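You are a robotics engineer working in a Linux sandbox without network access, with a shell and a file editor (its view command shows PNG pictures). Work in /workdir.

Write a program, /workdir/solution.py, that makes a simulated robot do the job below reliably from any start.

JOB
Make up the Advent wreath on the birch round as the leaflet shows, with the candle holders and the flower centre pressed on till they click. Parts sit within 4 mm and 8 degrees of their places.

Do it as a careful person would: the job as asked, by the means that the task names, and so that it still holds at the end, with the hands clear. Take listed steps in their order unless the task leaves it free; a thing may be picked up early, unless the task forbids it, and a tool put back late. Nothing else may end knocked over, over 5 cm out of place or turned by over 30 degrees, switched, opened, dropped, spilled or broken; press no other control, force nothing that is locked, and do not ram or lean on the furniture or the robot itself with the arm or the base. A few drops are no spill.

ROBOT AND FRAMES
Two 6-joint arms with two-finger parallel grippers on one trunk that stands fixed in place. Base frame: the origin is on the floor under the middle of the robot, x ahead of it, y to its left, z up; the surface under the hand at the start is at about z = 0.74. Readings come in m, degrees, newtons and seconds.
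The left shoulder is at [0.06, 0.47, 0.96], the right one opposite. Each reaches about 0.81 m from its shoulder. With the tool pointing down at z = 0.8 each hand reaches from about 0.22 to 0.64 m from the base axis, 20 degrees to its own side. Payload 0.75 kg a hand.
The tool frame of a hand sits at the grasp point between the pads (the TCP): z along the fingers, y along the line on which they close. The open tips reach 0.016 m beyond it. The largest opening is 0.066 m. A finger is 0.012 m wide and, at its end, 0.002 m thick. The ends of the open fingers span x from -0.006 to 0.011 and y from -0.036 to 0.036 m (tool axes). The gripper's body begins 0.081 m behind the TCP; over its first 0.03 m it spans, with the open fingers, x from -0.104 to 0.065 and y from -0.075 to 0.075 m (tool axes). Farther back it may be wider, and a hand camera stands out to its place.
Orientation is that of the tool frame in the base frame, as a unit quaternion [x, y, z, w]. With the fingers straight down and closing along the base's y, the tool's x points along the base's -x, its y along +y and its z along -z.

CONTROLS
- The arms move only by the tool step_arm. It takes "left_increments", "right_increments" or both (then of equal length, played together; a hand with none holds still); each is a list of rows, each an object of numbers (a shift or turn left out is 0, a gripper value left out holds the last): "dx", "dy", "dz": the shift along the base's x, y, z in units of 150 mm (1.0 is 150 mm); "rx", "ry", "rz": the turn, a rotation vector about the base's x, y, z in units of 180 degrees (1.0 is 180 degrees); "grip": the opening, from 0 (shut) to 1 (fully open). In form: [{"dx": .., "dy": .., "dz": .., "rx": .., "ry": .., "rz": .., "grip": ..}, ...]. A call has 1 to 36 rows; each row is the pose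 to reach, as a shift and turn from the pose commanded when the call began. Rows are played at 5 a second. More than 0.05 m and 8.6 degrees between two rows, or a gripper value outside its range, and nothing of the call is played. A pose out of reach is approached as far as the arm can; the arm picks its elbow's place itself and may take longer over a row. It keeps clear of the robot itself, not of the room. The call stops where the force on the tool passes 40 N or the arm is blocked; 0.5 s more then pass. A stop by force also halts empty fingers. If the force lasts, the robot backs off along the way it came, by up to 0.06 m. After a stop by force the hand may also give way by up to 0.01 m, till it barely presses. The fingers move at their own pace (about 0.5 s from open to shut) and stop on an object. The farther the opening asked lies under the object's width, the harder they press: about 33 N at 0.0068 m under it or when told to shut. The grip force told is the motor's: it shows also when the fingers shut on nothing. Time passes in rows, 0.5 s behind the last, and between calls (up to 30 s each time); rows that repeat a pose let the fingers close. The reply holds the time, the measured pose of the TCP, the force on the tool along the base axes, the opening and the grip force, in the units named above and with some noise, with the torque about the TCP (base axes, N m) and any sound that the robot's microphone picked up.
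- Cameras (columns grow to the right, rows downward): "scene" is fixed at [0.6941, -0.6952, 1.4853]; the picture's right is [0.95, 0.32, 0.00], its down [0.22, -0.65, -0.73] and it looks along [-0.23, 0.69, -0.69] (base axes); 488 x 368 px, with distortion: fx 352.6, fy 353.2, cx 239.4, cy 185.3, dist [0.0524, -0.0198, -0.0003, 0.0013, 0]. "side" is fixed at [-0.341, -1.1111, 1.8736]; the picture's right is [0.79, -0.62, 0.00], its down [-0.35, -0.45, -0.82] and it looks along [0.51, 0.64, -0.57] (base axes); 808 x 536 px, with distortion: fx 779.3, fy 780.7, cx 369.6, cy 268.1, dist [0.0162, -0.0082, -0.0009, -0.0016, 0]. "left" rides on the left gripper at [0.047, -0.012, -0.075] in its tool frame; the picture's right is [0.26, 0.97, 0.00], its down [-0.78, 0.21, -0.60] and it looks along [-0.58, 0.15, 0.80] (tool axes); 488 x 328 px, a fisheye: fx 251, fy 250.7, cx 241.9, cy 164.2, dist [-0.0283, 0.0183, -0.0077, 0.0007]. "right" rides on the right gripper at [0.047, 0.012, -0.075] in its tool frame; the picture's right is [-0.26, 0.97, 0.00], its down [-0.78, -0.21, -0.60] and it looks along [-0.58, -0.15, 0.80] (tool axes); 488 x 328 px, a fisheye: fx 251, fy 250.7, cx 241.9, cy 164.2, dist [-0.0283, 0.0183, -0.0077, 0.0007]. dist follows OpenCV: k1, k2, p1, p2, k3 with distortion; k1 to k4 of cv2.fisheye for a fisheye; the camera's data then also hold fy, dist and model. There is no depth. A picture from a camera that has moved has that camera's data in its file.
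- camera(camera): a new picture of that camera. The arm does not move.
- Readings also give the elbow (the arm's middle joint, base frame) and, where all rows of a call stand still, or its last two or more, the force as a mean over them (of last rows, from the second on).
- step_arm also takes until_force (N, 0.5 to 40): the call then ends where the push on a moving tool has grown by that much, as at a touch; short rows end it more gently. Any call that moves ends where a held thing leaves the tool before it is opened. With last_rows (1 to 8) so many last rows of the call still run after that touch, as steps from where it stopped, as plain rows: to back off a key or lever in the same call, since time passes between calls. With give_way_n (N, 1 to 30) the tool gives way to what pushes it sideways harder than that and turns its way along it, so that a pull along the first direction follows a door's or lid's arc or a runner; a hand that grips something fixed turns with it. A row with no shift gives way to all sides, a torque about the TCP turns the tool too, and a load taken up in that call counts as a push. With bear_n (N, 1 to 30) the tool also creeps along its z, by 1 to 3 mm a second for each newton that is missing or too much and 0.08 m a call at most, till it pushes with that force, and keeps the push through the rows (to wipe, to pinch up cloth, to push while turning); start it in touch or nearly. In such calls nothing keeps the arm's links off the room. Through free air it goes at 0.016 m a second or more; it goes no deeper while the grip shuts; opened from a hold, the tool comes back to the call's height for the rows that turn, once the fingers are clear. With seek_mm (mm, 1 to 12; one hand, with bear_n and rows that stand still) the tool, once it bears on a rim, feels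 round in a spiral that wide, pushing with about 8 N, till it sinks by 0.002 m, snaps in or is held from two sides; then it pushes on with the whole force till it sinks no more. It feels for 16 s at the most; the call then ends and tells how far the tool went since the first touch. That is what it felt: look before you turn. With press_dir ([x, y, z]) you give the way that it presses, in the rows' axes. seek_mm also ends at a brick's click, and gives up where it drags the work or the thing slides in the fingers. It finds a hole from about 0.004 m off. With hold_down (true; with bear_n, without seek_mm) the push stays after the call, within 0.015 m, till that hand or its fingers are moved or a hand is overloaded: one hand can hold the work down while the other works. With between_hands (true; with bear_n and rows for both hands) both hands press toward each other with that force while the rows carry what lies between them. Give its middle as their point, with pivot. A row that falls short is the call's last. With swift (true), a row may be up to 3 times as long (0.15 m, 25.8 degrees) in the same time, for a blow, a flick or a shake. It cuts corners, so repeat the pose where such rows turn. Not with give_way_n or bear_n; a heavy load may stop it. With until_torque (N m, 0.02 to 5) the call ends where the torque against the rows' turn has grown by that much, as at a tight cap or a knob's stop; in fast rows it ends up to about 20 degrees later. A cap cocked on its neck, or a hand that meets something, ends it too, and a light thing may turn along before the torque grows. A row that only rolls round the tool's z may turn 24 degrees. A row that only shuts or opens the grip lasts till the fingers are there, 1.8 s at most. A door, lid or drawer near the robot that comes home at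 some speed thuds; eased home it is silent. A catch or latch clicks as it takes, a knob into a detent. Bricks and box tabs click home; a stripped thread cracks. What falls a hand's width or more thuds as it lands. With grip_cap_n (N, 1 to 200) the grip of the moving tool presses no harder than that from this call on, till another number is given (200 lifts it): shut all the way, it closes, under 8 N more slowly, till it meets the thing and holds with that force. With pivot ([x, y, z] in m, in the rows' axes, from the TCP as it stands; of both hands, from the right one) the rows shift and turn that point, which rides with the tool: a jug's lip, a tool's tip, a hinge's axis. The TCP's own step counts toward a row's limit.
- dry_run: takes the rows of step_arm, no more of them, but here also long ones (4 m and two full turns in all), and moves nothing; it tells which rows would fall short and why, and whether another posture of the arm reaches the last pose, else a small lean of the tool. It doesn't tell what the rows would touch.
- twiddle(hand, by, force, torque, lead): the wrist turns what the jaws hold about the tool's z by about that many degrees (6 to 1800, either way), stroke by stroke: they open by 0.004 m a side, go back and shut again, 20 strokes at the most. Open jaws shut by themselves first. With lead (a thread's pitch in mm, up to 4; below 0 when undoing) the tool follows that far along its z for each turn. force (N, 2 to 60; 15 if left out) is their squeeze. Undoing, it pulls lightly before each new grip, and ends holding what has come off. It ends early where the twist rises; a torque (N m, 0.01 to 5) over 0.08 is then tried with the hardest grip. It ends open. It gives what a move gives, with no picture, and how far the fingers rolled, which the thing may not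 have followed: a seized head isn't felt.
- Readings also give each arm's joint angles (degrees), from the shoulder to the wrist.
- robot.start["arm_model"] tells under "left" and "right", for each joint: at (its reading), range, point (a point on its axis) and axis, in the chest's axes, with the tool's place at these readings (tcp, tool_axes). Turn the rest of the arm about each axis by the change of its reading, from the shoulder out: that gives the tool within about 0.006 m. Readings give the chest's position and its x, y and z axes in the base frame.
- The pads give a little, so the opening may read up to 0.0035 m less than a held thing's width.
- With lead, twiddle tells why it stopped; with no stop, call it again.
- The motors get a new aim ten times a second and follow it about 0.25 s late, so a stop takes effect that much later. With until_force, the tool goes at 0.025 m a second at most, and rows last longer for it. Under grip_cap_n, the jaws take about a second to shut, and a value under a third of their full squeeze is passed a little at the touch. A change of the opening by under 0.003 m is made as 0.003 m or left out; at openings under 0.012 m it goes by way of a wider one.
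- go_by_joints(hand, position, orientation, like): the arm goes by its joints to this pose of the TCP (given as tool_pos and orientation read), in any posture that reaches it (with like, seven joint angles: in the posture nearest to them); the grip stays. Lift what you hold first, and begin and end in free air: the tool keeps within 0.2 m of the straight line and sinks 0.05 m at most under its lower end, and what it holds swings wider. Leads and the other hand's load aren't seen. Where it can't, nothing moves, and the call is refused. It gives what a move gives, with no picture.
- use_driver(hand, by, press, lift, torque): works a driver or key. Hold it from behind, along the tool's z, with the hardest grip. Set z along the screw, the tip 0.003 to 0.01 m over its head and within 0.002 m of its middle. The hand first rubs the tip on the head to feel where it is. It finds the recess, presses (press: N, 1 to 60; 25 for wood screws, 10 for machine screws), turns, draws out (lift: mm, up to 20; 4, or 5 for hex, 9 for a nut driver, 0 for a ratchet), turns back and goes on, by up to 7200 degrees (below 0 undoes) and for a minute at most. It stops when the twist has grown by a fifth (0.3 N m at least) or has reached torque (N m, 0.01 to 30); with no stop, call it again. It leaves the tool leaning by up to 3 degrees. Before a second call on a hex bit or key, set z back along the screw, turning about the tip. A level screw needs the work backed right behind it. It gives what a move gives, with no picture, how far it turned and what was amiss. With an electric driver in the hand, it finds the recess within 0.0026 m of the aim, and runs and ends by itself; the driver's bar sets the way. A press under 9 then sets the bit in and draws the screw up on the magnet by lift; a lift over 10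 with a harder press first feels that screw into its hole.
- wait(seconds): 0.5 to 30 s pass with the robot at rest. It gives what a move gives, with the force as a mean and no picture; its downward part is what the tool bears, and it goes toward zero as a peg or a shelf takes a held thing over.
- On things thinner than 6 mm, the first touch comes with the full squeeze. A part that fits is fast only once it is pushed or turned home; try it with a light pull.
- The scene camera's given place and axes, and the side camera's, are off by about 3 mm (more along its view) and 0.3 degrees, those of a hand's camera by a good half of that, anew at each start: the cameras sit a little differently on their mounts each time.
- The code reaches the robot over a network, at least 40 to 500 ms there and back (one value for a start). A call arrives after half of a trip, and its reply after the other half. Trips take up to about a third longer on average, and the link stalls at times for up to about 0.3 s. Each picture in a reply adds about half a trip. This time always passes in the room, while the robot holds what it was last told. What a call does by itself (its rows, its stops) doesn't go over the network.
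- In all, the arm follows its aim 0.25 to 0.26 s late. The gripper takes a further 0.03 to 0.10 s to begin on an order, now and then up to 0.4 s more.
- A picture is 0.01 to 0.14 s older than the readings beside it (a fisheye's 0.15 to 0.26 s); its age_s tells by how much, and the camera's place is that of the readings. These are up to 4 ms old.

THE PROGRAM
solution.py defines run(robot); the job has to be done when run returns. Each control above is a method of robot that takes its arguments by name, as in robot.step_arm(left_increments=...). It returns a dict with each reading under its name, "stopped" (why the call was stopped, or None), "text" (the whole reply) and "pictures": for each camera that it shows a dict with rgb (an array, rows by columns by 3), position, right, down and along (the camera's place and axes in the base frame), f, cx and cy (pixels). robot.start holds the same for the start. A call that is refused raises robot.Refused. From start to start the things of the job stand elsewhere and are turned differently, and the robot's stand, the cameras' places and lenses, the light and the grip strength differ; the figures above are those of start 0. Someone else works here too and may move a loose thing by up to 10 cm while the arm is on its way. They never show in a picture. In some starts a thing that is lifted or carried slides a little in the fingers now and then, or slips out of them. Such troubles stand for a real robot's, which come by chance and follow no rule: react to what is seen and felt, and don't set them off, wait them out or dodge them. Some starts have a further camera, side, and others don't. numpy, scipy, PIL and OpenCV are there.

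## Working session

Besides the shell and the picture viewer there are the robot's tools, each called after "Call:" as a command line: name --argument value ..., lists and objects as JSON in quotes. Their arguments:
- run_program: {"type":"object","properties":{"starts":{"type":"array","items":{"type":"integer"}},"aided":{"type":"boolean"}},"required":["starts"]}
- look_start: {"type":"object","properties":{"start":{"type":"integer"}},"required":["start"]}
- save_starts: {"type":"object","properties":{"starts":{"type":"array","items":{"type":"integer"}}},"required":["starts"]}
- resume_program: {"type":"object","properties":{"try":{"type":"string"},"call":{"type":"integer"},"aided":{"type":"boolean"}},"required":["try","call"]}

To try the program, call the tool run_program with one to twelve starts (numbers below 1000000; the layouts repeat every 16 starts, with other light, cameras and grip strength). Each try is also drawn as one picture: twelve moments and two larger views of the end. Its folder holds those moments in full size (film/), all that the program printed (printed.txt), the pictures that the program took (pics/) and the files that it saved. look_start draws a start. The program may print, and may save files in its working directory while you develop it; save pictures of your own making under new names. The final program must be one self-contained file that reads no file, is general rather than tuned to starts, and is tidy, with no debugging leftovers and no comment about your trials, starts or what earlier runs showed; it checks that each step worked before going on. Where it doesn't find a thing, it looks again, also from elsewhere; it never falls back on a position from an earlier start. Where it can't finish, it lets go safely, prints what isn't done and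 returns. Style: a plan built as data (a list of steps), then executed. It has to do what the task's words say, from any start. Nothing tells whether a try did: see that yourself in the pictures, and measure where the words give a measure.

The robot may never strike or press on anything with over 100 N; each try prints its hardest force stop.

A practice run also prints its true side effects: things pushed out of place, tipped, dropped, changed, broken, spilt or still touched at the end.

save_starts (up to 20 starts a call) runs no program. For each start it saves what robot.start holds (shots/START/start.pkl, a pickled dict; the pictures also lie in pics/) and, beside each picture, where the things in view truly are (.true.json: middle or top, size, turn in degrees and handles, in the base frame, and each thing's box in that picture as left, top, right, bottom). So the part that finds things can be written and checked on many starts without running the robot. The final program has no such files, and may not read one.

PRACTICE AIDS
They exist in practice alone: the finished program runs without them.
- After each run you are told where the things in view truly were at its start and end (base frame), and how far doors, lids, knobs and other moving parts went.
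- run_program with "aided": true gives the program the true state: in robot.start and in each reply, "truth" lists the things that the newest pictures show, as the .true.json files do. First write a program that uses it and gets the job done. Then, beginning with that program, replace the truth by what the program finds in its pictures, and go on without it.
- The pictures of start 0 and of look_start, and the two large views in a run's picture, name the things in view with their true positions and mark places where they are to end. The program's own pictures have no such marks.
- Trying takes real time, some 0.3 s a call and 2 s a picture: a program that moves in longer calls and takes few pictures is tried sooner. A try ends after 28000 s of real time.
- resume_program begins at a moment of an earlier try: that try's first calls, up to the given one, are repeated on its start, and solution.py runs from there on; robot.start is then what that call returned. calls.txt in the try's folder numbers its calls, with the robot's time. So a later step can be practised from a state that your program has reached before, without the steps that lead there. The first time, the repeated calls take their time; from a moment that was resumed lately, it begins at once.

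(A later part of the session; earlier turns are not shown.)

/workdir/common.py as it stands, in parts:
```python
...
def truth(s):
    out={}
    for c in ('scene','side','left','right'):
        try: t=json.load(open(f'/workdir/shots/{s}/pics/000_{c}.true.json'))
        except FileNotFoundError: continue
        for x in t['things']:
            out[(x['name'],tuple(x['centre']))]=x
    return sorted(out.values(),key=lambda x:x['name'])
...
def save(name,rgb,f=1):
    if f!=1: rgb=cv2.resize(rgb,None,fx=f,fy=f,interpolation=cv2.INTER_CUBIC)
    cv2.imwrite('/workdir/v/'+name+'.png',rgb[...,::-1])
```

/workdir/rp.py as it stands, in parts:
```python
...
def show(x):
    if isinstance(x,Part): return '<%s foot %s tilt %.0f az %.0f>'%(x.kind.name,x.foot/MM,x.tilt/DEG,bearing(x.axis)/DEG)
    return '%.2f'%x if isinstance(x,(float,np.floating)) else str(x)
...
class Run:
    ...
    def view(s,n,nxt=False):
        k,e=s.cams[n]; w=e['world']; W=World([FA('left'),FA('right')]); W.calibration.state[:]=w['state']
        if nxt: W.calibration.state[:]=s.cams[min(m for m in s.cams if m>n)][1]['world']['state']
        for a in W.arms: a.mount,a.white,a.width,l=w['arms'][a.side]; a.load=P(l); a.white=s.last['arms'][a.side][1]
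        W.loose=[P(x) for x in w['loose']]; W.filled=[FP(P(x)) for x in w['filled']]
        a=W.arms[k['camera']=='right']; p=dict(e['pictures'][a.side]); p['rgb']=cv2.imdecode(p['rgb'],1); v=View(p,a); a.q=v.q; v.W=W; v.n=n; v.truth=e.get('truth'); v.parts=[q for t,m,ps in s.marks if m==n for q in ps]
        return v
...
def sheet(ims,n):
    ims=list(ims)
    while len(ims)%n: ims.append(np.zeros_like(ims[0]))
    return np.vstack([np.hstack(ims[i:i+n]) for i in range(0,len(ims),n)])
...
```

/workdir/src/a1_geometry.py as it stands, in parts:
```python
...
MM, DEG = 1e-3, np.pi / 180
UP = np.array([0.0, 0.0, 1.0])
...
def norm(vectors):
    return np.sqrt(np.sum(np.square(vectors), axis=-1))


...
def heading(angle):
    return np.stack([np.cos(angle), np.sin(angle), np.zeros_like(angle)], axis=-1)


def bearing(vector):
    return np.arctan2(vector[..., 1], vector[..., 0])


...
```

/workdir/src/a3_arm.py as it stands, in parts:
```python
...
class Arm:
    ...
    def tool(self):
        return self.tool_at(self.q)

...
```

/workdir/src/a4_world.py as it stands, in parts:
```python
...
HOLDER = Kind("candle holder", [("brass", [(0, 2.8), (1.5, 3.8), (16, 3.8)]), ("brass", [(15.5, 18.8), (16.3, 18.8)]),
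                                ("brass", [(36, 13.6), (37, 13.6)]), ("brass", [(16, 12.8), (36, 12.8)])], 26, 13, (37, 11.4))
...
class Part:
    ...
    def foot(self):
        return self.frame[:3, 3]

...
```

```bash
cd /workdir; cat src/a7*.py src/a8*.py src/a9*.py
```

```text
# ------------------------------------------------------------------ travel

TRAVEL_GAP = 0.018


def raised(arm, tool, lift):
    """A tool frame lifted, and drawn in as far as the arm's reach demands."""
    tool = shifted(tool, lift * UP)
    wrist = tool[:3, 3] - WRIST_TO_TCP * tool[:3, 2] - arm.shoulder
    excess = norm(wrist[:2]) - np.sqrt((WRIST_REACH - 2 * MM)**2 - wrist[2]**2)
    return shifted(tool, -max(excess, 0) * heading(bearing(wrist)))


def travel(world, arm, tool, opening=None, **options):
    """Go to a tool frame over everything on the table, as low as is safe."""
    for other in world.arms:
        if other is not arm and tool is not arm.home:
            park(world, other)
    shape = hand_points(max(arm.width, opening or 0))
    shape = shape if arm.load is None else np.vstack([shape, arm.load.points])
    start = arm.tool

    def gap(frame):
        return world.clearance(carry(frame, shape))

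    start_gap, end_gap = min(gap(start), TRAVEL_GAP) - 2 * MM, min(gap(tool), TRAVEL_GAP) - 2 * MM
    for level in (0, 0.82, 0.85, 0.88, 0.91, 0.95, 1.0):
        up, down = (raised(arm, end, max(level - end[2, 3], 0)) for end in (start, tool))
        rise = between(start, up, 0.02) if level > start[2, 3] else []
        fall = between(down, tool, 0.015) if level > tool[2, 3] else []
        across = sweep(arm.shoulder, arm.joints_for(up), arm.joints_for(down))
        needs = [start_gap] * len(rise) + [end_gap] * len(fall)
        for q in across:
            place = arm.tool_at(q)[:3, 3]
            needs.append(min(TRAVEL_GAP, start_gap + 0.3 * norm(place - start[:3, 3]), end_gap + 0.3 * norm(place - tool[:3, 3])))
        if all(gap(frame) > need for frame, need in zip(rise + fall + [arm.tool_at(q) for q in across], needs)):
            break
    else:
        if tool is not arm.home:
            raise Trouble("no free way")
    arm.drive([arm.joints_for(frame) for frame in rise] + across + [arm.joints_for(frame) for frame in fall],
              grip=opening, **options)


def park(world, arm):
    if norm(arm.tool[:3, 3] - arm.home[:3, 3]) > 0.05:
        travel(world, arm, arm.home)


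def at_ease(arm, tool):
    """How awkward a tool frame is for an arm; None if it is out of reach."""
    q = solve(arm.shoulder, tool)
    if q is None:
        return None
    stretch = norm(tool[:3, 3] - WRIST_TO_TCP * tool[:3, 2] - arm.shoulder)
    return (max(0, stretch - 0.575) / 0.02)**2 + (max(0, 28 * DEG - q[4]) / (9 * DEG))**2 + (q[3] / 2.2)**2 + (q[5] / 3)**2


def looking(arm, target, yaw, lean, distance, below=17 * DEG):
    """The tool frame whose camera has a target this far off, in the clear part of its picture."""
    rotation = attitude(yaw, lean)
    return pose(target - rotation @ (distance * np.array([-np.sin(below), 0, np.cos(below)]) + arm.mount[:3, 3]), rotation)


def look_at(world, arm, target, aside, dip, distance):
    """Picture a target from as near to the wished side, dip and distance as is free and in reach."""
    options, shape = [], hand_points(MAX_OPENING)
    for astray in np.arange(-90, 91, 15) * DEG:
        for steeper in np.array([-12, 0, 12, 25, 40]) * DEG:
            for farther in (0, 0.03, 0.07):
                for below in np.array([12, 24, 36]) * DEG:
                    yaw = bearing(target - arm.shoulder) + aside + astray
                    tool = looking(arm, target, yaw, np.pi / 2 - dip - steeper - below, distance + farther, below)
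                    effort = at_ease(arm, tool)
                    if effort is not None:
                        options.append((0.15 * effort + (astray / 0.6)**2 + (steeper / 0.25)**2 + farther / 0.04 + 2 * abs(below - 0.4), tool))
    for _, tool in sorted(options, key=lambda option: option[0]):
        eye = carry(tool, arm.mount[:3, 3])
        sight = target + unit(eye - target) * np.arange(0.045, distance, 0.01)[:, None]
        if world.clearance(sight) > 6 * MM and world.clearance(carry(tool, shape)) > 0.02:
            travel(world, arm, tool, opening=MAX_OPENING, rest=1)
            return arm.look()
    return None


# ---------------------------------------------------------------- planning

STEM_TOP, HOLDER_FOOT = 0.805, ROUND_TOP - 0.0155
# The width in the fingers, and the height of either the pads' middle or the fingertips' lower corner.
GRIPS = {GREEN: (16, 5.2, "corner"), RED: (16, 5.2, "corner"), CENTRE: (17.4, 3.5, "corner"), HOLDER: (25.6, 19.5, "corner"),
         CONE: (35, 31, "pad"), BAUBLE: (33.4, 37.8, "pad"), CANDLE: (20.6, 70, "pad")}
PLACING_LEANS, ALL_LEANS = np.arange(20, 71, 5) * DEG, np.arange(-130, 131, 10) * DEG
TURNS = np.arange(0, 360, 10) * DEG


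@dataclass(frozen=True)
class Place:
    """Where a part belongs, in the frame of the round. It starts to go in at the height of the mouth."""
    kind: Kind
    hole: int | None
    foot: float
    mouth: float
    spin: float = 0.0
    clicks: bool = False

    @property
    def part(self):
        spot = np.zeros(2) if self.hole is None else holes_of(0, 0, 0)[self.hole, :2]
        return Part(self.kind, pose(np.r_[spot, self.foot], rot_z(self.spin)))


def width_of(kind):
    return GRIPS[kind][0] * MM


def gripped(kind, lean):
    """A part in the tool frame, its foot turned by lean from the fingers' way toward the camera."""
    _, height, by = GRIPS[kind]
    axis = -np.array([np.sin(lean), 0, np.cos(lean)])
    anchor = np.array([1.5, 0, 9 if kind is CANDLE else 6])
    if by == "corner":
        depth = 6 * np.sin(lean)**2
        anchor, height = np.array([1.5 + 5 * np.clip(3 * lean, -1, 1), 0, 16 - depth]), height + depth * np.cos(lean)
    return Part(kind, pose((anchor - height * axis) * MM, rot_y(np.pi + lean)))


def way_back(tool):
    """The direction in which open fingers come and go: up and back, in their own plane."""
    return unit(UP - tool[2, 1] * tool[:3, 1] - tool[:3, 2])


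def crowding(world, tool, opening):
    """A cost for the hand's nearness to things, there and on its way back; None if it would touch."""
    shape = hand_points(opening)
    needs = np.where(shape[:, 2] > 0, 1.5, np.where(shape[:, 2] > -70 * MM, 3.5, 7)) * MM
    cost = 0
    for back in (0, 0.015, 0.04):
        spare = world.distance(carry(shifted(tool, back * way_back(tool)), shape)) - needs
        if spare.min() < 0:
            return None
        cost += sum(np.exp(-spare[needs == need].min() / (5 * MM)) for need in set(needs))
    return cost


def handling(world, arm, tool, kind, lift=0.045):
    """The cost of taking or leaving a part with this tool frame, and the opening to use; None if it can't be done."""
    if tool[2, 2] > -0.25 or abs(tool[2, 1]) > 0.65:
        return None
    efforts = [at_ease(arm, tool), at_ease(arm, shifted(tool, lift * UP))]
    if None in efforts:
        return None
    for extra, penalty in ((0.016, 0), (0.009, 1.5)):
        cost = crowding(world, tool, width_of(kind) + extra)
        if cost is not None:
            return cost + penalty + np.mean(efforts) + 8 * tool[2, 1]**2, width_of(kind) + extra
    return None


@dataclass
class Grasp:
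    cost: float
    arm: Arm
    lean: float
    tool: np.ndarray
    opening: float


def grasps(world, arm, part, leans):
    """All ways for an arm to take a part."""
    found = []
    for lean in (lean for lean in leans if GRIPS[part.kind][2] == "pad" or abs(lean) < 91 * DEG):
        from_part = inverse(gripped(part.kind, lean).frame)
        for roll in TURNS:
            tool = part.frame @ pose(np.zeros(3), rot_z(roll)) @ from_part
            result = handling(world, arm, tool, part.kind)
            if result:
                found.append(Grasp(result[0], arm, lean, tool, result[1]))
    return found


def placings(world, arm, place, held):
    """All ways to put a held part in its place: cost, tool frame and opening, the best first."""
    kind, target, found = place.kind, place.part.moved(world.wreath), []
    mouth = np.r_[target.foot[:2], place.mouth + 3 * MM]
    for spin in np.arange(kind.leaves) * 2 * np.pi / kind.leaves if kind.leaves else TURNS:
        tool = target.frame @ pose(np.zeros(3), rot_z(spin)) @ inverse(held.frame)
        result = handling(world, arm, tool, kind, place.mouth - place.foot + 0.015)
        if result:
            eye = carry(tool, arm.mount[:3, 3]) + (place.mouth - place.foot + 8 * MM) * UP
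            blind = place.hole is not None and world.clearance(mouth + np.linspace(0.25, 0.9, 9)[:, None] * (eye - mouth)) < 3 * MM
            askew = np.sin(bearing(tool[:3, 1]) - bearing(target.foot - arm.shoulder) - np.pi / 2)**2
            found.append((result[0] + 2 * blind + (6 if place.clicks else 0.7) * askew, tool, result[1]))
    return sorted(found, key=lambda option: option[0])


def direct_moves(world, part, places):
    """For each place that one grasp can take a part to: the cost and that grasp."""
    moves, ends = {}, {}
    for arm in world.arms:
        for grasp in sorted(grasps(world, arm, part, PLACING_LEANS), key=lambda grasp: grasp.cost):
            cost = grasp.cost + ((grasp.lean - 35 * DEG) / (15 * DEG))**2
            for place in places:
                key = arm, place, grasp.lean, part.kind.leaves and id(grasp)
                if place not in moves or cost < moves[place][0]:
                    if key not in ends:
                        ends[key] = placings(world.without(part), arm, place, part.moved(inverse(grasp.tool)))
                    if ends[key] and (place not in moves or cost + ends[key][0][0] < moves[place][0]):
                        moves[place] = cost + ends[key][0][0], grasp
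    return moves


# ----------------------------------------------------------------- actions

TCP = np.zeros(3)
INSPECTION = ((-45, 42), (45, 42), (0, 28), (-85, 30), (85, 30), (0, 70))


def nearest_arm(world, point):
    return min(world.arms, key=lambda arm: norm(arm.shoulder - point))


def inspect(world, part):
    """Look closely at a loose part till its pose is certain, and put that pose in the world."""
    arm, others, views, merit = nearest_arm(world, part.middle), world.without(part), [], 0
    for aside, dip in INSPECTION:
        view = look_at(world, arm, part.middle, aside * DEG, dip * DEG, 0.12 + 1.5 * part.kind.radius)
        views += [view] if view else []
        if view and len(views) > 1:
            found, merit, certain = recognise(others, part.kind, part.middle, views)
            debug('inspect', found, merit, certain)
            if certain or merit < 0.2:
                break
    world.loose = others.loose
    if merit < 0.3:
        raise Lost(part)
    world.loose.append(found)
    return found


def open_holes(world):
    return sorted(set(range(12)) - {place.hole for place in world.filled})


def approach(world, grasp):
    """Bring the open hand to just before a grasp and take a picture."""
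    travel(world, grasp.arm, shifted(grasp.tool, 0.04 * way_back(grasp.tool)), opening=grasp.opening, rest=1)
    return grasp.arm.look()


def close_in(arm, tool):
    """Slide the open fingers into a grasp and shut them."""
    back, point = way_back(tool), 0.01 * UP
    arm.line(shifted(tool, 0.018 * back), pace=0.008)
    arm.settle(point, carry(tool, point) + 0.016 * back, [2.5 * MM] * 3, 4)
    arm.nudge(point, carry(tool, point) + 0.006 * back)
    arm.settle(point, carry(tool, point), [1.2 * MM, 1.2 * MM, 0.9 * MM], 6)
    debug('close_in', (carry(arm.tool, point) - carry(tool, point)) / MM, turn_of(arm.tool[:3, :3] @ tool[:3, :3].T) / DEG)
    before = arm.tool
    arm.set_grip(0)
    return before


def let_go(arm, opening):
    """Open the fingers and draw them back."""
    arm.load = None
    arm.set_grip(opening)
    arm.line(shifted(arm.tool, 0.04 * way_back(arm.tool)), pace=0.007, rest=1)


def check_load(world, arm, level=None):
    """Measure the part in the fingers again; returns the picture."""
    view = arm.look()
    held, score = in_hand(world, view, arm.load, level)
    debug('in hand', held.change_from(arm.load) / np.repeat([MM, DEG], 3), score, arm.width / MM, held.moved(view.tool))
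    if arm.width < width_of(held.kind) / 2:
        raise Lost(arm.load.moved(arm.tool))
    arm.load = held
    return view


def pick_up(world, part, grasp):
    arm, view = grasp.arm, approach(world, grasp)
    seen = fit(world, part, [view], doubt([1.5 * MM, 1.5 * MM, 0.7 * MM], 1 * DEG), (8, 4, 2, 2))
    debug('pre-grasp', seen.change_from(part) / np.repeat([MM, DEG], 3), likeness(view, seen))
    if likeness(view, seen)[0] < 0.2 or norm(seen.middle - part.middle) > 5 * MM:
        raise Trouble(f"the {part.kind.name} is not where it was")
    held = seen.moved(inverse(close_in(arm, shifted(grasp.tool, seen.middle - part.middle))))
    debug('grip', arm.width / MM, arm.squeeze)
    if abs(arm.width + 2 * MM - width_of(part.kind)) > (7 if part.kind is CONE else 4) * MM:
        let_go(arm, grasp.opening + 0.008)
        raise Trouble(f"the fingers missed the {part.kind.name}")
    world.loose.remove(part)
    arm.load = held.moved(pose([0, -held.middle[1], 0]))
    arm.line(shifted(arm.tool, 0.03 * UP), pace=0.005, rest=1)
    check_load(world, arm)


def lower(arm, spot, levels):
    """Take the load's foot down over a spot, level by level; False where something holds it up."""
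    for level in levels:
        for _ in range(3):
            miss = arm.nudge(arm.load.foot, np.r_[spot[:2], level], learn=False)
            debug('  lower', level / MM, miss / MM, arm.force)
            if miss[2] < 1.5 * MM:
                break
        else:
            return False
    return True


def target_of(world, view, place):
    """A place as it is now, by a picture taken with the part in the fingers."""
    seen = world.calibration.follow(view, open_holes(world), 3 * MM)
    view.place()
    debug('holes', seen, world.calibration.miss, world.calibration.spot / [MM, MM, DEG])
    target = place.part.moved(world.wreath)
    if place.kind is CANDLE:
        holder = Part(HOLDER, pose(np.r_[target.foot[:2], HOLDER_FOOT]))
        found = fit(world, holder, [view.without(view.arm.load)], doubt([3 * MM, 3 * MM, 0.2 * MM], 0.3 * DEG), (10, 6, 3, 2, 2))
        debug('holder', (found.foot - holder.foot) / MM)
        target = target.moved(pose((found.foot - holder.foot) * [1, 1, 0]))
    return target


def line_up(world, arm, place):
    """Bring the load upright just over its place; returns that place and the opening to let go with."""
    for _ in range(4):
        options = placings(world, arm, place, arm.load)
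        if not options:
            raise Trouble(f"no way to set the {place.kind.name} in as it is held")
        _, tool, opening = min(options, key=lambda option: option[0] + norm(turn_of(option[1][:3, :3] @ arm.tool[:3, :3].T)))
        travel(world, arm, shifted(tool, (place.mouth - place.foot + 0.011) * UP), rest=1)
        target = target_of(world, check_load(world, arm), place)
        load = arm.load.moved(arm.tool)
        spin = wrap(load.change_from(target)[5], 2 * np.pi / place.kind.leaves) if place.kind.leaves else 0
        if load.tilt < 3 * DEG and abs(spin) < 3 * DEG:
            break
    return target, opening


def enter(world, arm, place):
    """Start the load into its place, feeling for the height and looking again where it won't go."""
    target, opening = line_up(world, arm, place)
    for offset in (0, 0, 1.5, -1.5, 3, -3):
        spot = target.foot + offset * MM * heading(bearing(-arm.tool[:3, 0]))
        arm.settle(arm.load.foot, np.r_[spot[:2], place.mouth + 6 * MM], [1.5 * MM, 1.5 * MM, 2 * MM], 4)
        arm.settle(arm.load.foot, np.r_[spot[:2], place.mouth + 3 * MM], [0.6 * MM, 0.6 * MM, 1.5 * MM])
        debug('hover', (carry(arm.tool, arm.load.foot) - spot) / MM)
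        lower(arm, spot, place.mouth - np.array([0, 3.5, 7]) * MM)
        view = check_load(world, arm)
        if carry(arm.tool, arm.load.foot)[2] < place.mouth - (3 if place.clicks else 4) * MM:
            return target, opening
        arm.load = in_hand(world, view, arm.load, place.mouth)[0]
        debug('blocked', arm.load.moved(view.tool))
        arm.relax()
        arm.line(shifted(arm.tool, 7 * MM * UP), rest=1)
        if arm.load.moved(arm.tool).tilt > 5 * DEG:
            target, opening = line_up(world, arm, place)
        else:
            target = target_of(world, arm.look(), place)
    raise Trouble(f"the {place.kind.name} won't go in")


def press(arm):
    """Push the load straight down, harder and harder, till it clicks."""
    start, foot = arm.tool, arm.load.foot
    try:
        for push in (6, 12, 18, 24, 30, 35):
            q = arm.joints_for(shifted(start, (carry(arm.tool, foot) - carry(start, foot)) * UP))
            lead = jacobian(lambda q: carry(arm.tool_at(q), foot), q).T @ (-push * UP) / STIFFNESS
            reply = arm.pull(q + lead - np.where(np.abs(lead) < 0.2 * DEG, 0, np.where(lead > 0, LAG_UP, LAG_DOWN)), rest=2)
            debug('  press', push, (carry(arm.tool, foot) - carry(start, foot)) / MM, arm.force, turn_of(arm.tool[:3, :3] @ start[:3, :3].T) / DEG)
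            if "click" in reply["text"]:
                return True
    except Stopped:
        return "click" in arm.reply["text"]
    finally:
        arm.relax()
    return False


def set_in(world, arm, place):
    target, opening = enter(world, arm, place)
    if place.clicks:
        clicked = press(arm)
        debug('clicked', clicked)
    else:
        now = carry(arm.tool, arm.load.foot)
        lower(arm, now, np.arange(now[2] - 5 * MM, place.foot + 1.5 * MM, -5 * MM))
    let_go(arm, opening)
    view = arm.look()
    world.calibration.follow(view, set(open_holes(world)) - {place.hole}, 3 * MM)
    target = place.part.moved(world.wreath)
    seen = fit(world, target, [view], doubt([1 * MM, 1 * MM, 5 * MM], 4 * DEG))
    debug('placed', seen.change_from(target) / np.repeat([MM, DEG], 3), likeness(view, seen))
    if likeness(view, seen)[0] < 0.2:
        raise Lost(target)
    world.filled.append(place)


def draw_round(world, spot):
    """Slide the round by its stem."""
    arm = world.arms[0]
    middle = world.calibration.middle
    tool = pose(middle + 0.026 * UP, attitude(bearing(middle - arm.shoulder), 35 * DEG))
    tool = shifted(tool, -0.008 * tool[:3, 2])
    view = approach(world, Grasp(0, arm, 0, tool, 0.024))
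    world.calibration.follow(view, range(12), 0.01)
    tool = shifted(tool, world.calibration.middle - middle)
    stem = carry(inverse(close_in(arm, tool)), world.calibration.middle + 0.026 * UP) * [1, 0, 1]
    debug('stem', arm.width / MM)
    start = carry(arm.tool, stem)
    goal = np.r_[spot, start[2]]
    for _ in range(12):
        left = goal - carry(arm.tool, stem)
        debug('  drag', left / MM, arm.force)
        if norm(left[:2]) < 4 * MM:
            break
        arm.shift(left * min(1, 0.03 / norm(left)), rows=5, rest=1)
    arm.relax()
    world.calibration.spot[:2] = carry(arm.tool, stem)[:2]
    let_go(arm, 0.03)
    seen = world.calibration.follow(look_at(world, arm, world.calibration.middle, 0, 55 * DEG, 0.25), range(12), 0.01)
    debug('round', seen, world.calibration.spot / [MM, MM, DEG])
```

```bash
cd /workdir; cat src/z*.py src/dev.py dl.py rp.py
```

```text
# -------------------------------------------------------------------- plan

# Lean of the hand, its turn aside, the distance, and how low in the picture the round lies.
CALIBRATION_LOOKS = {"left": [(35, 0, 0.3, 17), (35, -60, 0.3, 17), (5, -30, 0.3, 32), (20, 0, 0.25, 17), (5, 30, 0.3, 32),
                              (20, 60, 0.26, 17), (35, 60, 0.3, 17)],
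                     "right": [(35, 0, 0.3, 17), (35, -30, 0.3, 17), (20, -30, 0.3, 17), (20, -30, 0.3, 32), (20, 30, 0.3, 32),
                               (35, 30, 0.3, 17)]}
# Spots on the table, from the middle of the mat, and the side to look from.
SURVEY = [(-0.12, -0.22, -30), (-0.10, -0.36, 0), (0.08, -0.38, -35), (0.02, -0.30, 10), (0.14, -0.20, -10), (0.0, -0.19, 40),
          (-0.18, 0.12, 0), (-0.05, 0.19, -30), (0.13, 0.18, 10), (0.04, 0.26, 40), (0.14, 0.34, -25), (0.14, 0.50, -10),
          (0.11, 0.56, -40), (0.03, 0.40, -30), (-0.03, 0.32, 35), (-0.13, 0.40, 0), (-0.15, 0.28, 40), (-0.22, 0.32, -20)]
STOCK = {GREEN: 1, RED: 1, CANDLE: 4, BAUBLE: 4, CONE: 4, HOLDER: 4, CENTRE: 1}


def glimpse_round(picture):
    """The rough middle of the round in a fixed camera's picture: a bright disc on the duller mat."""
    grid = lattice(range(200, 900, 5), range(-500, 500, 5), [ROUND_TOP / MM]).reshape(200, -1, 3)
    local = carry(inverse(camera_frame(picture)), grid)
    pixels = np.array([picture["cx"], picture["cy"]]) + picture["f"] * local[..., :2] / local[..., 2:]
    red = np.maximum(sample(np.float32(picture["rgb"][..., 0]), pixels), np.percentile(picture["rgb"][..., 0], 30))
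    radius = norm(np.mgrid[-32:33, -32:33].T) * 0.005
    inner, outer = radius < 0.125, (radius > 0.135) & (radius < 0.16)
    response = cv2.filter2D(red, -1, inner / inner.sum() - outer / outer.sum())
    return grid.reshape(-1, 3)[np.argmax(response)]


def calibrate(world):
    """Learn the errors of both arms, and the place of the round and of the mat, from the holes."""
    calibration, sightings, spots = world.calibration, [], []
    for arm in world.arms:
        arm.jump(arm.joints_for(arm.home))
    middle = glimpse_round(arm.robot.camera(camera="scene")["pictures"]["scene"])
    debug('glimpse', middle / MM)
    for arm in world.arms:
        for lean, aside, distance, below in CALIBRATION_LOOKS[arm.side]:
            tool = looking(arm, middle, bearing(middle - arm.shoulder) + aside * DEG, lean * DEG, distance, below * DEG)
            tool = raised(arm, tool, 0)
            if solve(arm.shoulder, tool) is not None:
                arm.glide(arm.joints_for(tool), rest=1)
                view = arm.look()
                found = find_round(view)
                if found:
                    spots.append(found[0])
                    sightings.append((view, *found[1:]))
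        arm.glide(arm.joints_for(arm.home))
        if sum(view.arm is arm for view, _, _ in sightings) < 3:
            raise Trouble(f"the {arm.side} camera doesn't find the round")
    calibration.spot[:] = np.median(spots, axis=0)
    if not calibration.learn(sightings):
        raise Trouble("the views of the round don't agree")
    calibration.mat[:] = calibration.spot
    for arm in world.arms:
        ring = carry(world.mat, lathe(np.array([[MAT_TOP, 0.15]]), 36))[None]
        shades = np.vstack([sample(view.smooth, view.place().project(ring))[0] for view, _, _ in sightings if view.arm is arm])
        arm.white = np.log(np.median(shades[(shades[:, 1] > 70) & (shades[:, 2] > 0.82 * shades[:, 1])], axis=0) + 6)
    debug('calibrated', [len(s[2]) for s in sightings], calibration.miss, calibration.spot / [MM, MM, DEG])


def survey(world):
    """Look over the table and note the parts."""
    views = []
    for x, y, aside in SURVEY:
        spot = carry(world.mat, [x, y, 0.775])
        views.append(look_at(world, nearest_arm(world, spot), spot, aside * DEG, 58 * DEG, 0.28))
    views = [view for view in views if view]
    world.calibration.learn([world.calibration.sighting(view, range(12, 24), 3 * MM) for view in views])
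    take_stock(world, [view.place() for view in views], STOCK)
    debug('stock', *world.loose)


def draw_near(world):
    middle = world.calibration.middle
    draw_round(world, np.array([carry(world.mat, [-0.08, 0, 0])[0], np.clip(0.07, middle[1] - 0.028, middle[1] + 0.028)]))


def mount(world, *places):
    """Fill these places in turn, each with a part that can be brought there."""
    kind = places[0].kind
    for _ in range(len(places) + 3):
        free = [place for place in places if place not in world.filled]
        parts = sorted((part for part in world.loose if part.kind is kind), key=lambda part: round(part.tilt / 0.4))
        if not free or not parts:
            break
        try:
            moves = {part: direct_moves(world, part, free) for part in parts}
            options = [(k, moves[part][place][0], part) for part in parts for k, place in enumerate(free) if place in moves[part]]
            if not options:
                debug('no direct move')
                break
            part = inspect(world, min(options, key=lambda option: option[:2])[2])
            moves = direct_moves(world, part, free)
            for place in free:
                if place in moves:
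                    debug('MOVE', kind.name, place.hole, moves[place][1].arm.side, moves[place][1].lean / DEG, moves[place][0], place=place)
                    pick_up(world, part, moves[place][1])
                    set_in(world, moves[place][1].arm, place)
                    break
        except Trouble as trouble:
            debug('TROUBLE', trouble)
            for arm in world.arms:
                if arm.load:
                    arm.line(shifted(arm.tool, 0.02 * UP))
                    travel(world, arm, pose([0.3, 0.1 * np.sign(arm.shoulder[1]), 0.82], attitude(bearing(np.array([0.3, 0, 0]) - arm.shoulder), 0.5)))
                    let_go(arm, MAX_OPENING)


PLAN = [("calibrate the arms", calibrate),
        ("find the parts", survey),
        ("draw the round within reach", draw_near),
        ("green whorl on the stem", mount, Place(GREEN, None, ROUND_TOP, STEM_TOP)),
        ("red whorl on the stem", mount, Place(RED, None, ROUND_TOP + 0.012, STEM_TOP, spin=-90 * DEG)),
        ("flower centre pressed on", mount, Place(CENTRE, None, ROUND_TOP + 0.024, STEM_TOP, clicks=True)),
        ("candle holders pressed in", mount, *(Place(HOLDER, hole, HOLDER_FOOT, ROUND_TOP, clicks=True) for hole in (9, 0, 6, 3))),
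        ("pine cones in", mount, *(Place(CONE, hole, ROUND_TOP - HOLE_DEPTH, ROUND_TOP) for hole in (10, 7, 1, 4))),
        ("baubles in", mount, *(Place(BAUBLE, hole, ROUND_TOP - HOLE_DEPTH, ROUND_TOP) for hole in (8, 11, 2, 5))),
        ("candles in", mount, *(Place(CANDLE, hole, HOLDER_FOOT + 0.018, HOLDER_FOOT + 0.037) for hole in (0, 9, 3, 6)))]


def run(robot):
    world = World([Arm(robot, "left"), Arm(robot, "right")])
    for name, action, *details in PLAN:
        action(world, *details)
    for arm in world.arms:
        park(world, arm)


import pickle, time, traceback
np.set_printoptions(precision=1, suppress=True, linewidth=220)
REC = None
class Rec:
    """dev recorder"""
    def __init__(s, robot):
        s._r=robot; s.start=robot.start; s.Refused=robot.Refused; s.log=[]; s.n=0; s.t=0; s.world=None; s.f=open('debug.txt','w')
    def __getattr__(s, name):
        f=getattr(s._r,name)
        def g(**kw):
            o=f(**kw); s.n+=1; s.t=o.get('time',s.t)
            e={k:v for k,v in o.items()}; e['n']=s.n
            if name=='camera':
                e['pictures']={c:{**p,'rgb':cv2.imencode('.jpg',p['rgb'],[1,97,cv2.IMWRITE_JPEG_SAMPLING_FACTOR,cv2.IMWRITE_JPEG_SAMPLING_FACTOR_444])[1]} for c,p in o['pictures'].items()}
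                w=s.world; e['world']=dict(state=w.calibration.state.copy(),loose=[(p.kind.name,p.frame) for p in w.loose],filled=[(p.kind.name,p.part.frame) for p in w.filled],
                    arms={a.side:(a.mount,a.white,a.width,a.load and (a.load.kind.name,a.load.frame)) for a in w.arms})
            s.log.append((name,kw,e))
            ex=[l for l in o['text'].split('\n') if not l.startswith(('left_','right_','chest','time','taken','truth')) and 'joints allow' not in l and 'stops so far' not in l]
            if ex or o['stopped']: debug('   #',o['stopped'],[l[:260] for l in ex])
            return o
        return g
def show(x):
    if isinstance(x,Part): return '<%s foot %s tilt %.0f az %.0f>'%(x.kind.name,x.foot/MM,x.tilt/DEG,bearing(x.axis if not x.kind.leaves else x.frame[:3,0])/DEG)
    if isinstance(x,(float,np.floating)): return '%.2f'%x
    if isinstance(x,tuple): return '('+' '.join(map(show,x))+')'
    return str(x)
def debug(*a,**k):
    if REC is None: print(*map(show,a)); return
    line='%d|%.0f '%(REC.n,REC.t)+' '.join(map(show,a)); REC.f.write(line+'\n'); REC.f.flush()
    REC.log.append(('mark',a[0],dict(n=REC.n,parts=[(x.kind.name,x.frame) for x in a if isinstance(x,Part)])))
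    if a[0] in('TROUBLE',): print(line)
_World=World
class World(_World):
    def __init__(s,arms):
        super().__init__(arms)
        if REC: REC.world=s
_run=run
def run(robot):
    global REC
    REC=Rec(robot); t0=time.process_time()
    try: (globals().get('main') or _run)(REC)
    except Exception: debug('TROUBLE',traceback.format_exc())
    finally: pickle.dump(REC.log,open('log.pkl','wb')); print('cpu %.0f s, filled %d'%(time.process_time()-t0,len(REC.world.filled)))
import sys,glob,re
d=glob.glob(f'/workdir/runs/*{sys.argv[1]}')[-1]; a,b=map(int,sys.argv[2].split('-')) if len(sys.argv)>2 else (0,99999); skip=sys.argv[3].split(',') if len(sys.argv)>3 else []
out=[]
for l in open(d+'/debug.txt'):
    m=re.match(r'(\d+)\|(\d+) (.*)',l)
    if not m: out.append(l.rstrip()[:200]); continue
    if not a<=int(m[1])<=b: continue
    t=m[3].strip()
    if any(t.startswith(s) for s in skip): continue
    t=re.sub(r'\[\s+','[',re.sub(r'\s+',' ',t)); t=re.sub(r'<[a-z ]+ foot ','<',t).replace(' ]',']')
    if t.startswith('lower'):
        t=re.sub(r'lower (\S+)0 (\[.*?\]).*',r'\1\2',t)
        if out and out[-1].startswith('   L'): out[-1]+=' '+t
        else: out.append('   L '+t)
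    else: out.append(m[1]+' '+t[:170])
print('\n'.join(out))
"""replay of dev runs"""
import glob,pickle,sys
for f in sorted(glob.glob('/workdir/src/a*.py'))+['/workdir/src/z_plan.py']: exec(open(f).read())
from common import save
np.set_printoptions(precision=1,suppress=True,linewidth=220)
def show(x):
    if isinstance(x,Part): return '<%s foot %s tilt %.0f az %.0f>'%(x.kind.name,x.foot/MM,x.tilt/DEG,bearing(x.axis)/DEG)
    return '%.2f'%x if isinstance(x,(float,np.floating)) else str(x)
def debug(*a,**k): print(*map(show,a))
KINDS={k.name:k for k in (GREEN,RED,HOLDER,CONE,BAUBLE,CANDLE,CENTRE)}
P=lambda x: x and Part(KINDS[x[0]],x[1])
class FA(Arm):
    def __init__(s,side): s.side=side; s.shoulder=np.array([.06,.47 if side=='left' else -.47,.96]); s.home=pose([0.36,0.5*np.sign(s.shoulder[1]),1.0],attitude(0,10*DEG))
class FP:
    def __init__(s,p): s.part=p; s.kind=p.kind; s.hole=None if norm(p.foot[:2])<.01 else int(round((bearing(p.foot)/DEG-45)/30))%12
class Run:
    def __init__(s,d):
        s.d=glob.glob(f'/workdir/runs/*{d}')[-1] if '_' in d else d; s.L=pickle.load(open(s.d+'/log.pkl','rb'))
        s.cams={e['n']:(k,e) for n,k,e in s.L if n=='camera' and k['camera']!='scene'}; s.calls={e['n']:(n,k,e) for n,k,e in s.L if n!='mark'}
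        s.marks=[(k,e['n'],[P(x) for x in e['parts']]) for n,k,e in s.L if n=='mark']
        s.last=list(s.cams.values())[-1][1]['world']
    def view(s,n,nxt=False):
        k,e=s.cams[n]; w=e['world']; W=World([FA('left'),FA('right')]); W.calibration.state[:]=w['state']
        if nxt: W.calibration.state[:]=s.cams[min(m for m in s.cams if m>n)][1]['world']['state']
        for a in W.arms: a.mount,a.white,a.width,l=w['arms'][a.side]; a.load=P(l); a.white=s.last['arms'][a.side][1]
        W.loose=[P(x) for x in w['loose']]; W.filled=[FP(P(x)) for x in w['filled']]
        a=W.arms[k['camera']=='right']; p=dict(e['pictures'][a.side]); p['rgb']=cv2.imdecode(p['rgb'],1); v=View(p,a); a.q=v.q; v.W=W; v.n=n; v.truth=e.get('truth'); v.parts=[q for t,m,ps in s.marks if m==n for q in ps]
        return v
    def views(s,a,b): return [s.view(n) for n in s.cams if a<=n<=b]
def sheet(ims,n):
    ims=list(ims)
    while len(ims)%n: ims.append(np.zeros_like(ims[0]))
    return np.vstack([np.hstack(ims[i:i+n]) for i in range(0,len(ims),n)])
def crop(v,parts,half=80,size=320,txt='',at=None,dots=(),gain=True):
    c=v.project(parts[0].middle if at is None else at); f=size/(2*half)
    im=cv2.warpAffine(v.rgb,np.array([[-f,0,size/2+f*c[0]],[0,-f,size/2+f*c[1]]]),(size,size),flags=cv2.INTER_CUBIC)
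    if gain: im=(255*(im/255)**.7).astype(np.uint8)
    for p,col in zip(parts,((0,255,0),(0,255,255),(255,255,255))):
        for _,Q,_ in outline(v,p,3):
            for u in (c-v.project(Q))*f+size/2: cv2.circle(im,tuple(np.round(u*8).astype(int).tolist()),5,col,-1,cv2.LINE_AA,3)
    for d in dots:
        u=(c-v.project(d))*f+size/2; cv2.drawMarker(im,tuple(np.round(u).astype(int).tolist()),(0,80,255),cv2.MARKER_CROSS,9,1)
    cv2.putText(im,txt or str(v.n),(2,14),0,.5,(255,255,0),1); return im
def strip(run,ns,half=80,size=320,cols=5,name='strip'):
    R=Run(run); ims=[]
    for n in (ns if isinstance(ns,list) else [n for n in R.cams if ns[0]<=n<=ns[1]]):
        v=R.view(n); ps=v.parts or ([v.arm.load.moved(v.tool)] if v.arm.load else []); W=R.view(n,n<max(R.cams)).W
        ims.append(crop(v,ps,half,size,at=None if ps else carry(v.tool,[0,0,.04]),dots=list(W.calibration.holes()[:12])+[np.r_[W.calibration.spot[:2],STEM_TOP]]))
    save(name,sheet(ims,cols))
if __name__=='__main__':
    a=sys.argv; ns=tuple(map(int,a[2].split('-'))) if '-' in a[2] else list(map(int,a[2].split(',')))
    strip(a[1],ns,*map(int,a[3:]))
```

```bash
cd /workdir; cat > t45.py <<'E'
from rp import *
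R=Run('011_start14')
n=[k for k,m,ps in R.marks if k=='in hand']
ms=[(m,ps) for k,m,ps in R.marks if k=='in hand']
m,ps=ms[len(ms)*3//4]
v=R.view(m); print(ps and show(ps[0])); 
for t in v.truth[:6]: print(t)
E
python t45.py; sed -n 1,40p lib.py
```

```text
<bauble pick foot [407.5 433.  794.9] tilt 1 az -99>
{'name': 'red candle', 'centre': [0.455, -0.16, 0.8], 'size': [0.021, 0.021, 0.097], 'yaw': -90.0, 'tilt': 0, 'foot_top_z': [0.752, 0.849]}
{'name': 'pine cone pick', 'centre': [0.455, 0.29, 0.779], 'size': [0.039, 0.037, 0.054], 'yaw': -90.0, 'tilt': 0, 'foot_top_z': [0.752, 0.806]}
{'name': 'bauble pick', 'centre': [0.404, 0.434, 0.822], 'size': [0.034, 0.034, 0.055], 'yaw': 108.0, 'tilt': 2, 'foot_top_z': [0.794, 0.85]}
{'name': 'red candle', 'centre': [0.525, -0.16, 0.8], 'size': [0.021, 0.021, 0.097], 'yaw': -90.0, 'tilt': 0, 'foot_top_z': [0.752, 0.849]}
{'name': 'pine cone pick', 'centre': [0.447, -0.046, 0.785], 'size': [0.039, 0.037, 0.054], 'yaw': -174.0, 'tilt': 0, 'foot_top_z': [0.758, 0.812]}
{'name': 'bauble pick', 'centre': [0.347, 0.325, 0.753], 'size': [0.034, 0.034, 0.055], 'yaw': -88.0, 'tilt': 67, 'foot_top_z': [0.723, 0.783]}
import glob,pickle
for f in sorted(glob.glob('/workdir/src/a*.py')): exec(open(f).read())
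from common import save
np.set_printoptions(precision=2,suppress=True,linewidth=220)
def getlog(d):
    L=pickle.load(open(f'/workdir/runs/{d}/log.pkl','rb'))
    for n,k,e in L:
        if n=='camera':
            for p in e['pictures'].values(): p['rgb']=cv2.imdecode(p['rgb'],1)
    return L
def sheet(ims,n):
    ims=list(ims)
    while len(ims)%n: ims.append(np.zeros_like(ims[0]))
    return np.vstack([np.hstack(ims[i:i+n]) for i in range(0,len(ims),n)])
class FakeArm:
    def __init__(s,side,mount,errors):
        s.side=side;s.shoulder=np.array([.06,.47 if side=='left' else -.47,.96]);s.mount=mount;s.errors=errors;s.width=.066
def replay(d,calfrom=None):
    """-> log, arms, list of (index, view, last reply, last mark)"""
    L=getlog(d); C=[e for n,k,e in (getlog(calfrom) if calfrom else L) if n=='mark' and k=='cal'][0]
    arms={h:FakeArm(h,C['mounts'][i],C['state'][12*i:12*i+12]) for i,h in enumerate(('left','right'))}
    V=[];last=None;mk=None
    for i,(n,k,e) in enumerate(L):
        if n=='mark': mk=(k,e)
        elif n=='camera':
            h=k['camera']
            if h in arms:
                if last: arms[h].width=last[h+'_width']
                v=View(e['pictures'][h],arms[h]); v.i=i; v.last=last; v.mark=mk; v.truth=e.get('truth'); V.append(v)
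        else: last=e
    return L,arms,V,C
def toolof(arm,r):
    q=backward(arm.shoulder,pose(r[arm.side+'_tool_pos'],Rotation.from_quat(r[arm.side+'_orientation']).as_matrix()))
    return forward(arm.shoulder,q+arm.errors[:6])
def draw(im,uv,f=1,col=(0,255,0),closed=False):
    cv2.polylines(im,[np.round(((np.asarray(uv)+.5)*f-.5)*8).astype(np.int32)],closed,col,1,cv2.LINE_AA,3)
def big(v,f=2): return cv2.resize(v.rgb,None,fx=f,fy=f,interpolation=cv2.INTER_CUBIC)
E7={0:'008',2:'008',**{k:'009' for k in (1,3,4,5,6,7,8)},**{k:'010' for k in range(9,16)}}
def e7(s): return replay(f'{E7[s]}_start{s}')
YC={s:(.03 if s in (2,6,12,13,14) else .08) for s in range(16)}
```

```bash
cd /workdir; cat > t45.py <<'E'
from rp import *
for run in ('011_start14','011_start0'):
    R=Run(run); print(run)
    last=None
    for k,m,ps in R.marks:
        if k!='in hand': continue
        p=ps[0]; e=R.cams[m][1]; T=[t for t in e['truth'] if t['name']==p.kind.name]
        c=p.foot+p.axis*p.kind.height/2
        T=[t for t in T if norm(np.array(t['centre'])-c)<.02]
        if not T: continue
        t=T[0]; d=(c-np.array(t['centre']))/MM; v=R.view(m); f=heading(bearing(-v.tool[:3,0])); s=np.cross(UP,f)
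        if p.kind is not last: print(); print(p.kind.name,t['size'],end=': ')
        last=p.kind
        print('%d[%+.1f %+.1f %+.1f|%.0f/%d z%.0f]'%(m,d@f,d@s,d[2],p.tilt/DEG,t['tilt'],p.foot[2]/MM),end=' ')
    print()
E
python t45.py
```

```text
011_start14

green leaf whorl [0.128, 0.111, 0.012]: 98[-0.4 -2.1 -2.2|2/0 z772] 100[-0.5 -2.2 -0.3|0/1 z813] 107[-0.1 -1.6 +0.5|6/6 z807] 111[-0.0 -1.7 +0.3|1/1 z809] 126[+1.3 -1.9 +0.0|22/22 z801] 
pine cone pick [0.039, 0.037, 0.054]: 360[+5.9 -0.4 -2.1|2/2 z792] 362[+4.0 +1.5 -0.7|0/4 z801] 371[+3.6 +1.5 -1.4|5/1 z766] 393[+5.2 -0.5 -2.5|1/1 z788] 395[+2.5 +0.6 -1.2|4/4 z801] 397[-2.6 -0.3 +0.2|15/2 z798] 399[-1.2 +0.7 -0.5|2/16 z800] 411[-1.7 +0.1 -0.6|3/19 z772] 415[-2.9 +0.5 +0.1|13/30 z805] 438[-0.3 +3.1 -1.8|19/2 z798] 440[+0.3 +1.8 -1.2|2/22 z802] 452[-1.0 +2.2 -1.1|3/23 z771] 463[-0.9 +1.5 -1.1|4/27 z771] 467[+0.8 +0.8 +0.0|31/34 z808] 469[+3.4 +1.9 +0.1|3/5 z800] 481[+0.1 +1.5 -0.8|10/4 z774] 485[+5.0 +1.1 -0.2|14/20 z801] 487[+4.8 +1.5 -0.3|2/7 z800] 498[+4.2 +2.4 -1.2|2/7 z767] 
bauble pick [0.034, 0.034, 0.055]: 523[+2.3 -2.0 -1.2|2/2 z795] 525[+2.1 +0.6 -0.7|2/2 z801] 535[+1.1 +0.5 -0.9|3/2 z773] 551[+0.2 +0.3 -1.5|5/6 z773] 567[+0.1 +0.1 -0.5|1/10 z773] 586[+1.5 +0.6 -0.6|18/14 z774] 590[+1.6 +0.7 -0.8|2/2 z801] 608[+1.3 +0.1 -1.3|4/2 z774] 628[+1.6 +0.9 -1.0|6/6 z772] 632[+1.0 +0.7 -0.3|2/2 z793] 665[+2.9 -3.0 -1.9|2/2 z797] 667[+2.0 +0.2 -0.3|1/1 z800] 686[+1.4 -0.2 -0.4|2/2 z772] 700[+1.6 +0.5 -1.3|4/5 z774] 704[+1.4 +0.7 -0.9|3/3 z795] 712[-2.3 +0.1 -0.7|18/3 z775] 716[+2.5 +0.0 -0.8|14/14 z802] 718[+2.0 +0.2 -1.2|2/2 z798] 733[+1.0 +0.6 -1.1|2/3 z767] 762[+0.2 -3.8 +0.1|1/2 z795] 764[+2.3 +1.2 -1.2|1/2 z801] 776[+2.0 +1.9 -0.9|1/2 z772] 796[+0.7 +0.3 -0.5|4/4 z773] 810[-0.6 +1.3 -0.4|9/7 z774] 814[+0.8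 +2.3 -1.0|12/12 z802] 816[+2.4 +1.9 -1.4|1/2 z801] 824[+0.9 +2.0 -0.7|1/2 z767] 
red candle [0.021, 0.021, 0.097]: 850[+2.4 +2.6 -4.0|12/2 z790] 852[+2.9 +2.8 -4.3|2/9 z824] 871[+3.2 +3.4 -0.1|1/9 z798] 889[+3.6 +2.8 -0.8|6/5 z796] 893[+3.3 +3.1 -4.6|4/9 z823] 895[+3.1 +2.7 -4.3|2/11 z824] 908[+3.8 +2.2 -5.5|1/10 z791] 927[+3.6 +3.4 -3.6|7/5 z793] 931[+3.2 +3.0 +0.8|2/8 z827] 944[+3.6 +2.9 +0.5|4/7 z790] 972[+4.2 -3.0 +0.2|11/1 z791] 974[+4.1 -3.0 +0.9|1/9 z810] 986[+4.1 -2.4 +1.3|5/7 z798] 
011_start0

green leaf whorl [0.128, 0.111, 0.012]: 100[+2.9 +4.8 -1.0|12/11 z764] 102[-0.7 +3.0 +0.1|0/0 z812] 116[+0.4 +2.5 +0.9|0/1 z808] 129[-0.6 +3.6 +0.3|2/3 z807] 141[-0.7 +2.6 +0.3|4/5 z806] 154[-0.9 +2.4 +1.1|6/7 z799] 
red petal whorl [0.099, 0.102, 0.012]: 176[-4.3 -6.1 -0.6|1/1 z774] 179[-0.3 +0.9 +0.2|0/0 z813] 187[+0.3 +0.9 -0.8|3/3 z804] 201[+0.1 +0.8 -0.4|4/3 z804] 216[+1.4 +0.7 -0.3|11/11 z805] 
pine cone pick [0.039, 0.037, 0.054]: 503[-0.7 +4.3 -0.4|3/3 z797] 505[-1.9 +3.2 -0.6|1/2 z796] 519[-2.0 +2.5 -0.9|7/1 z768] 551[+7.1 +3.2 -0.4|5/1 z787] 553[+3.4 +3.3 -1.1|3/8 z796] 572[+1.8 +2.8 -2.3|7/7 z772] 576[+2.8 +3.1 -0.8|12/14 z792] 578[-0.0 +3.0 -1.7|7/4 z797] 580[+0.2 +3.0 -1.5|1/12 z793] 593[-1.0 +2.8 -1.6|2/14 z772] 597[+1.3 +3.1 -1.6|4/6 z797] 599[+1.3 +2.8 -1.2|1/3 z797] 611[+1.5 +3.3 -1.9|5/1 z769] 
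bauble pick [0.034, 0.034, 0.055]: 632[-3.7 +4.5 -1.1|1/1 z785] 635[+0.1 +4.0 -1.3|1/1 z794] 644[-0.7 +3.7 -1.2|2/1 z767] 667[-4.8 -2.8 +0.2|38/40 z788] 669[-1.8 +2.8 -1.7|0/0 z796] 681[-3.5 +2.8 -0.9|4/3 z769] 699[-0.8 +4.4 -0.5|2/2 z796] 701[+0.3 +2.7 -1.0|2/2 z799] 716[-0.1 +3.5 -1.5|1/2 z767] 738[-0.3 +4.5 -0.6|3/2 z796] 740[+2.0 +1.0 -0.8|1/1 z797] 751[+1.1 +1.6 -1.0|1/1 z767] 
red candle [0.021, 0.021, 0.097]: 772[+0.6 +3.3 +1.1|8/1 z788] 774[+0.2 +2.8 +0.5|3/6 z819] 788[-0.2 +2.8 +1.7|2/7 z787] 806[+6.3 +1.4 +0.3|7/1 z775] 822[+6.1 +2.7 +0.3|10/3 z772] 824[+4.1 +2.9 +0.3|1/7 z802] 833[+3.9 +2.3 +1.1|4/5 z788] 
```

```bash
cd /workdir; cat > t46.py <<'E'
from rp import *
R=Run('011_start14'); ims=[]
for n in (100,362,399,525,852):
    v=R.view(n); ims.append(v.rgb[::-1,::-1])
ms=[m for k,m,ps in R.marks if k=='in hand' and ps[0].kind is HOLDER]; print(ms)
ims.append(R.view(ms[1]).rgb[::-1,::-1])
save('a',sheet(ims,3))
E
python t46.py
```

```text
[219, 221, 230, 244, 248, 250, 252, 261, 276, 318, 320, 322, 333]
```

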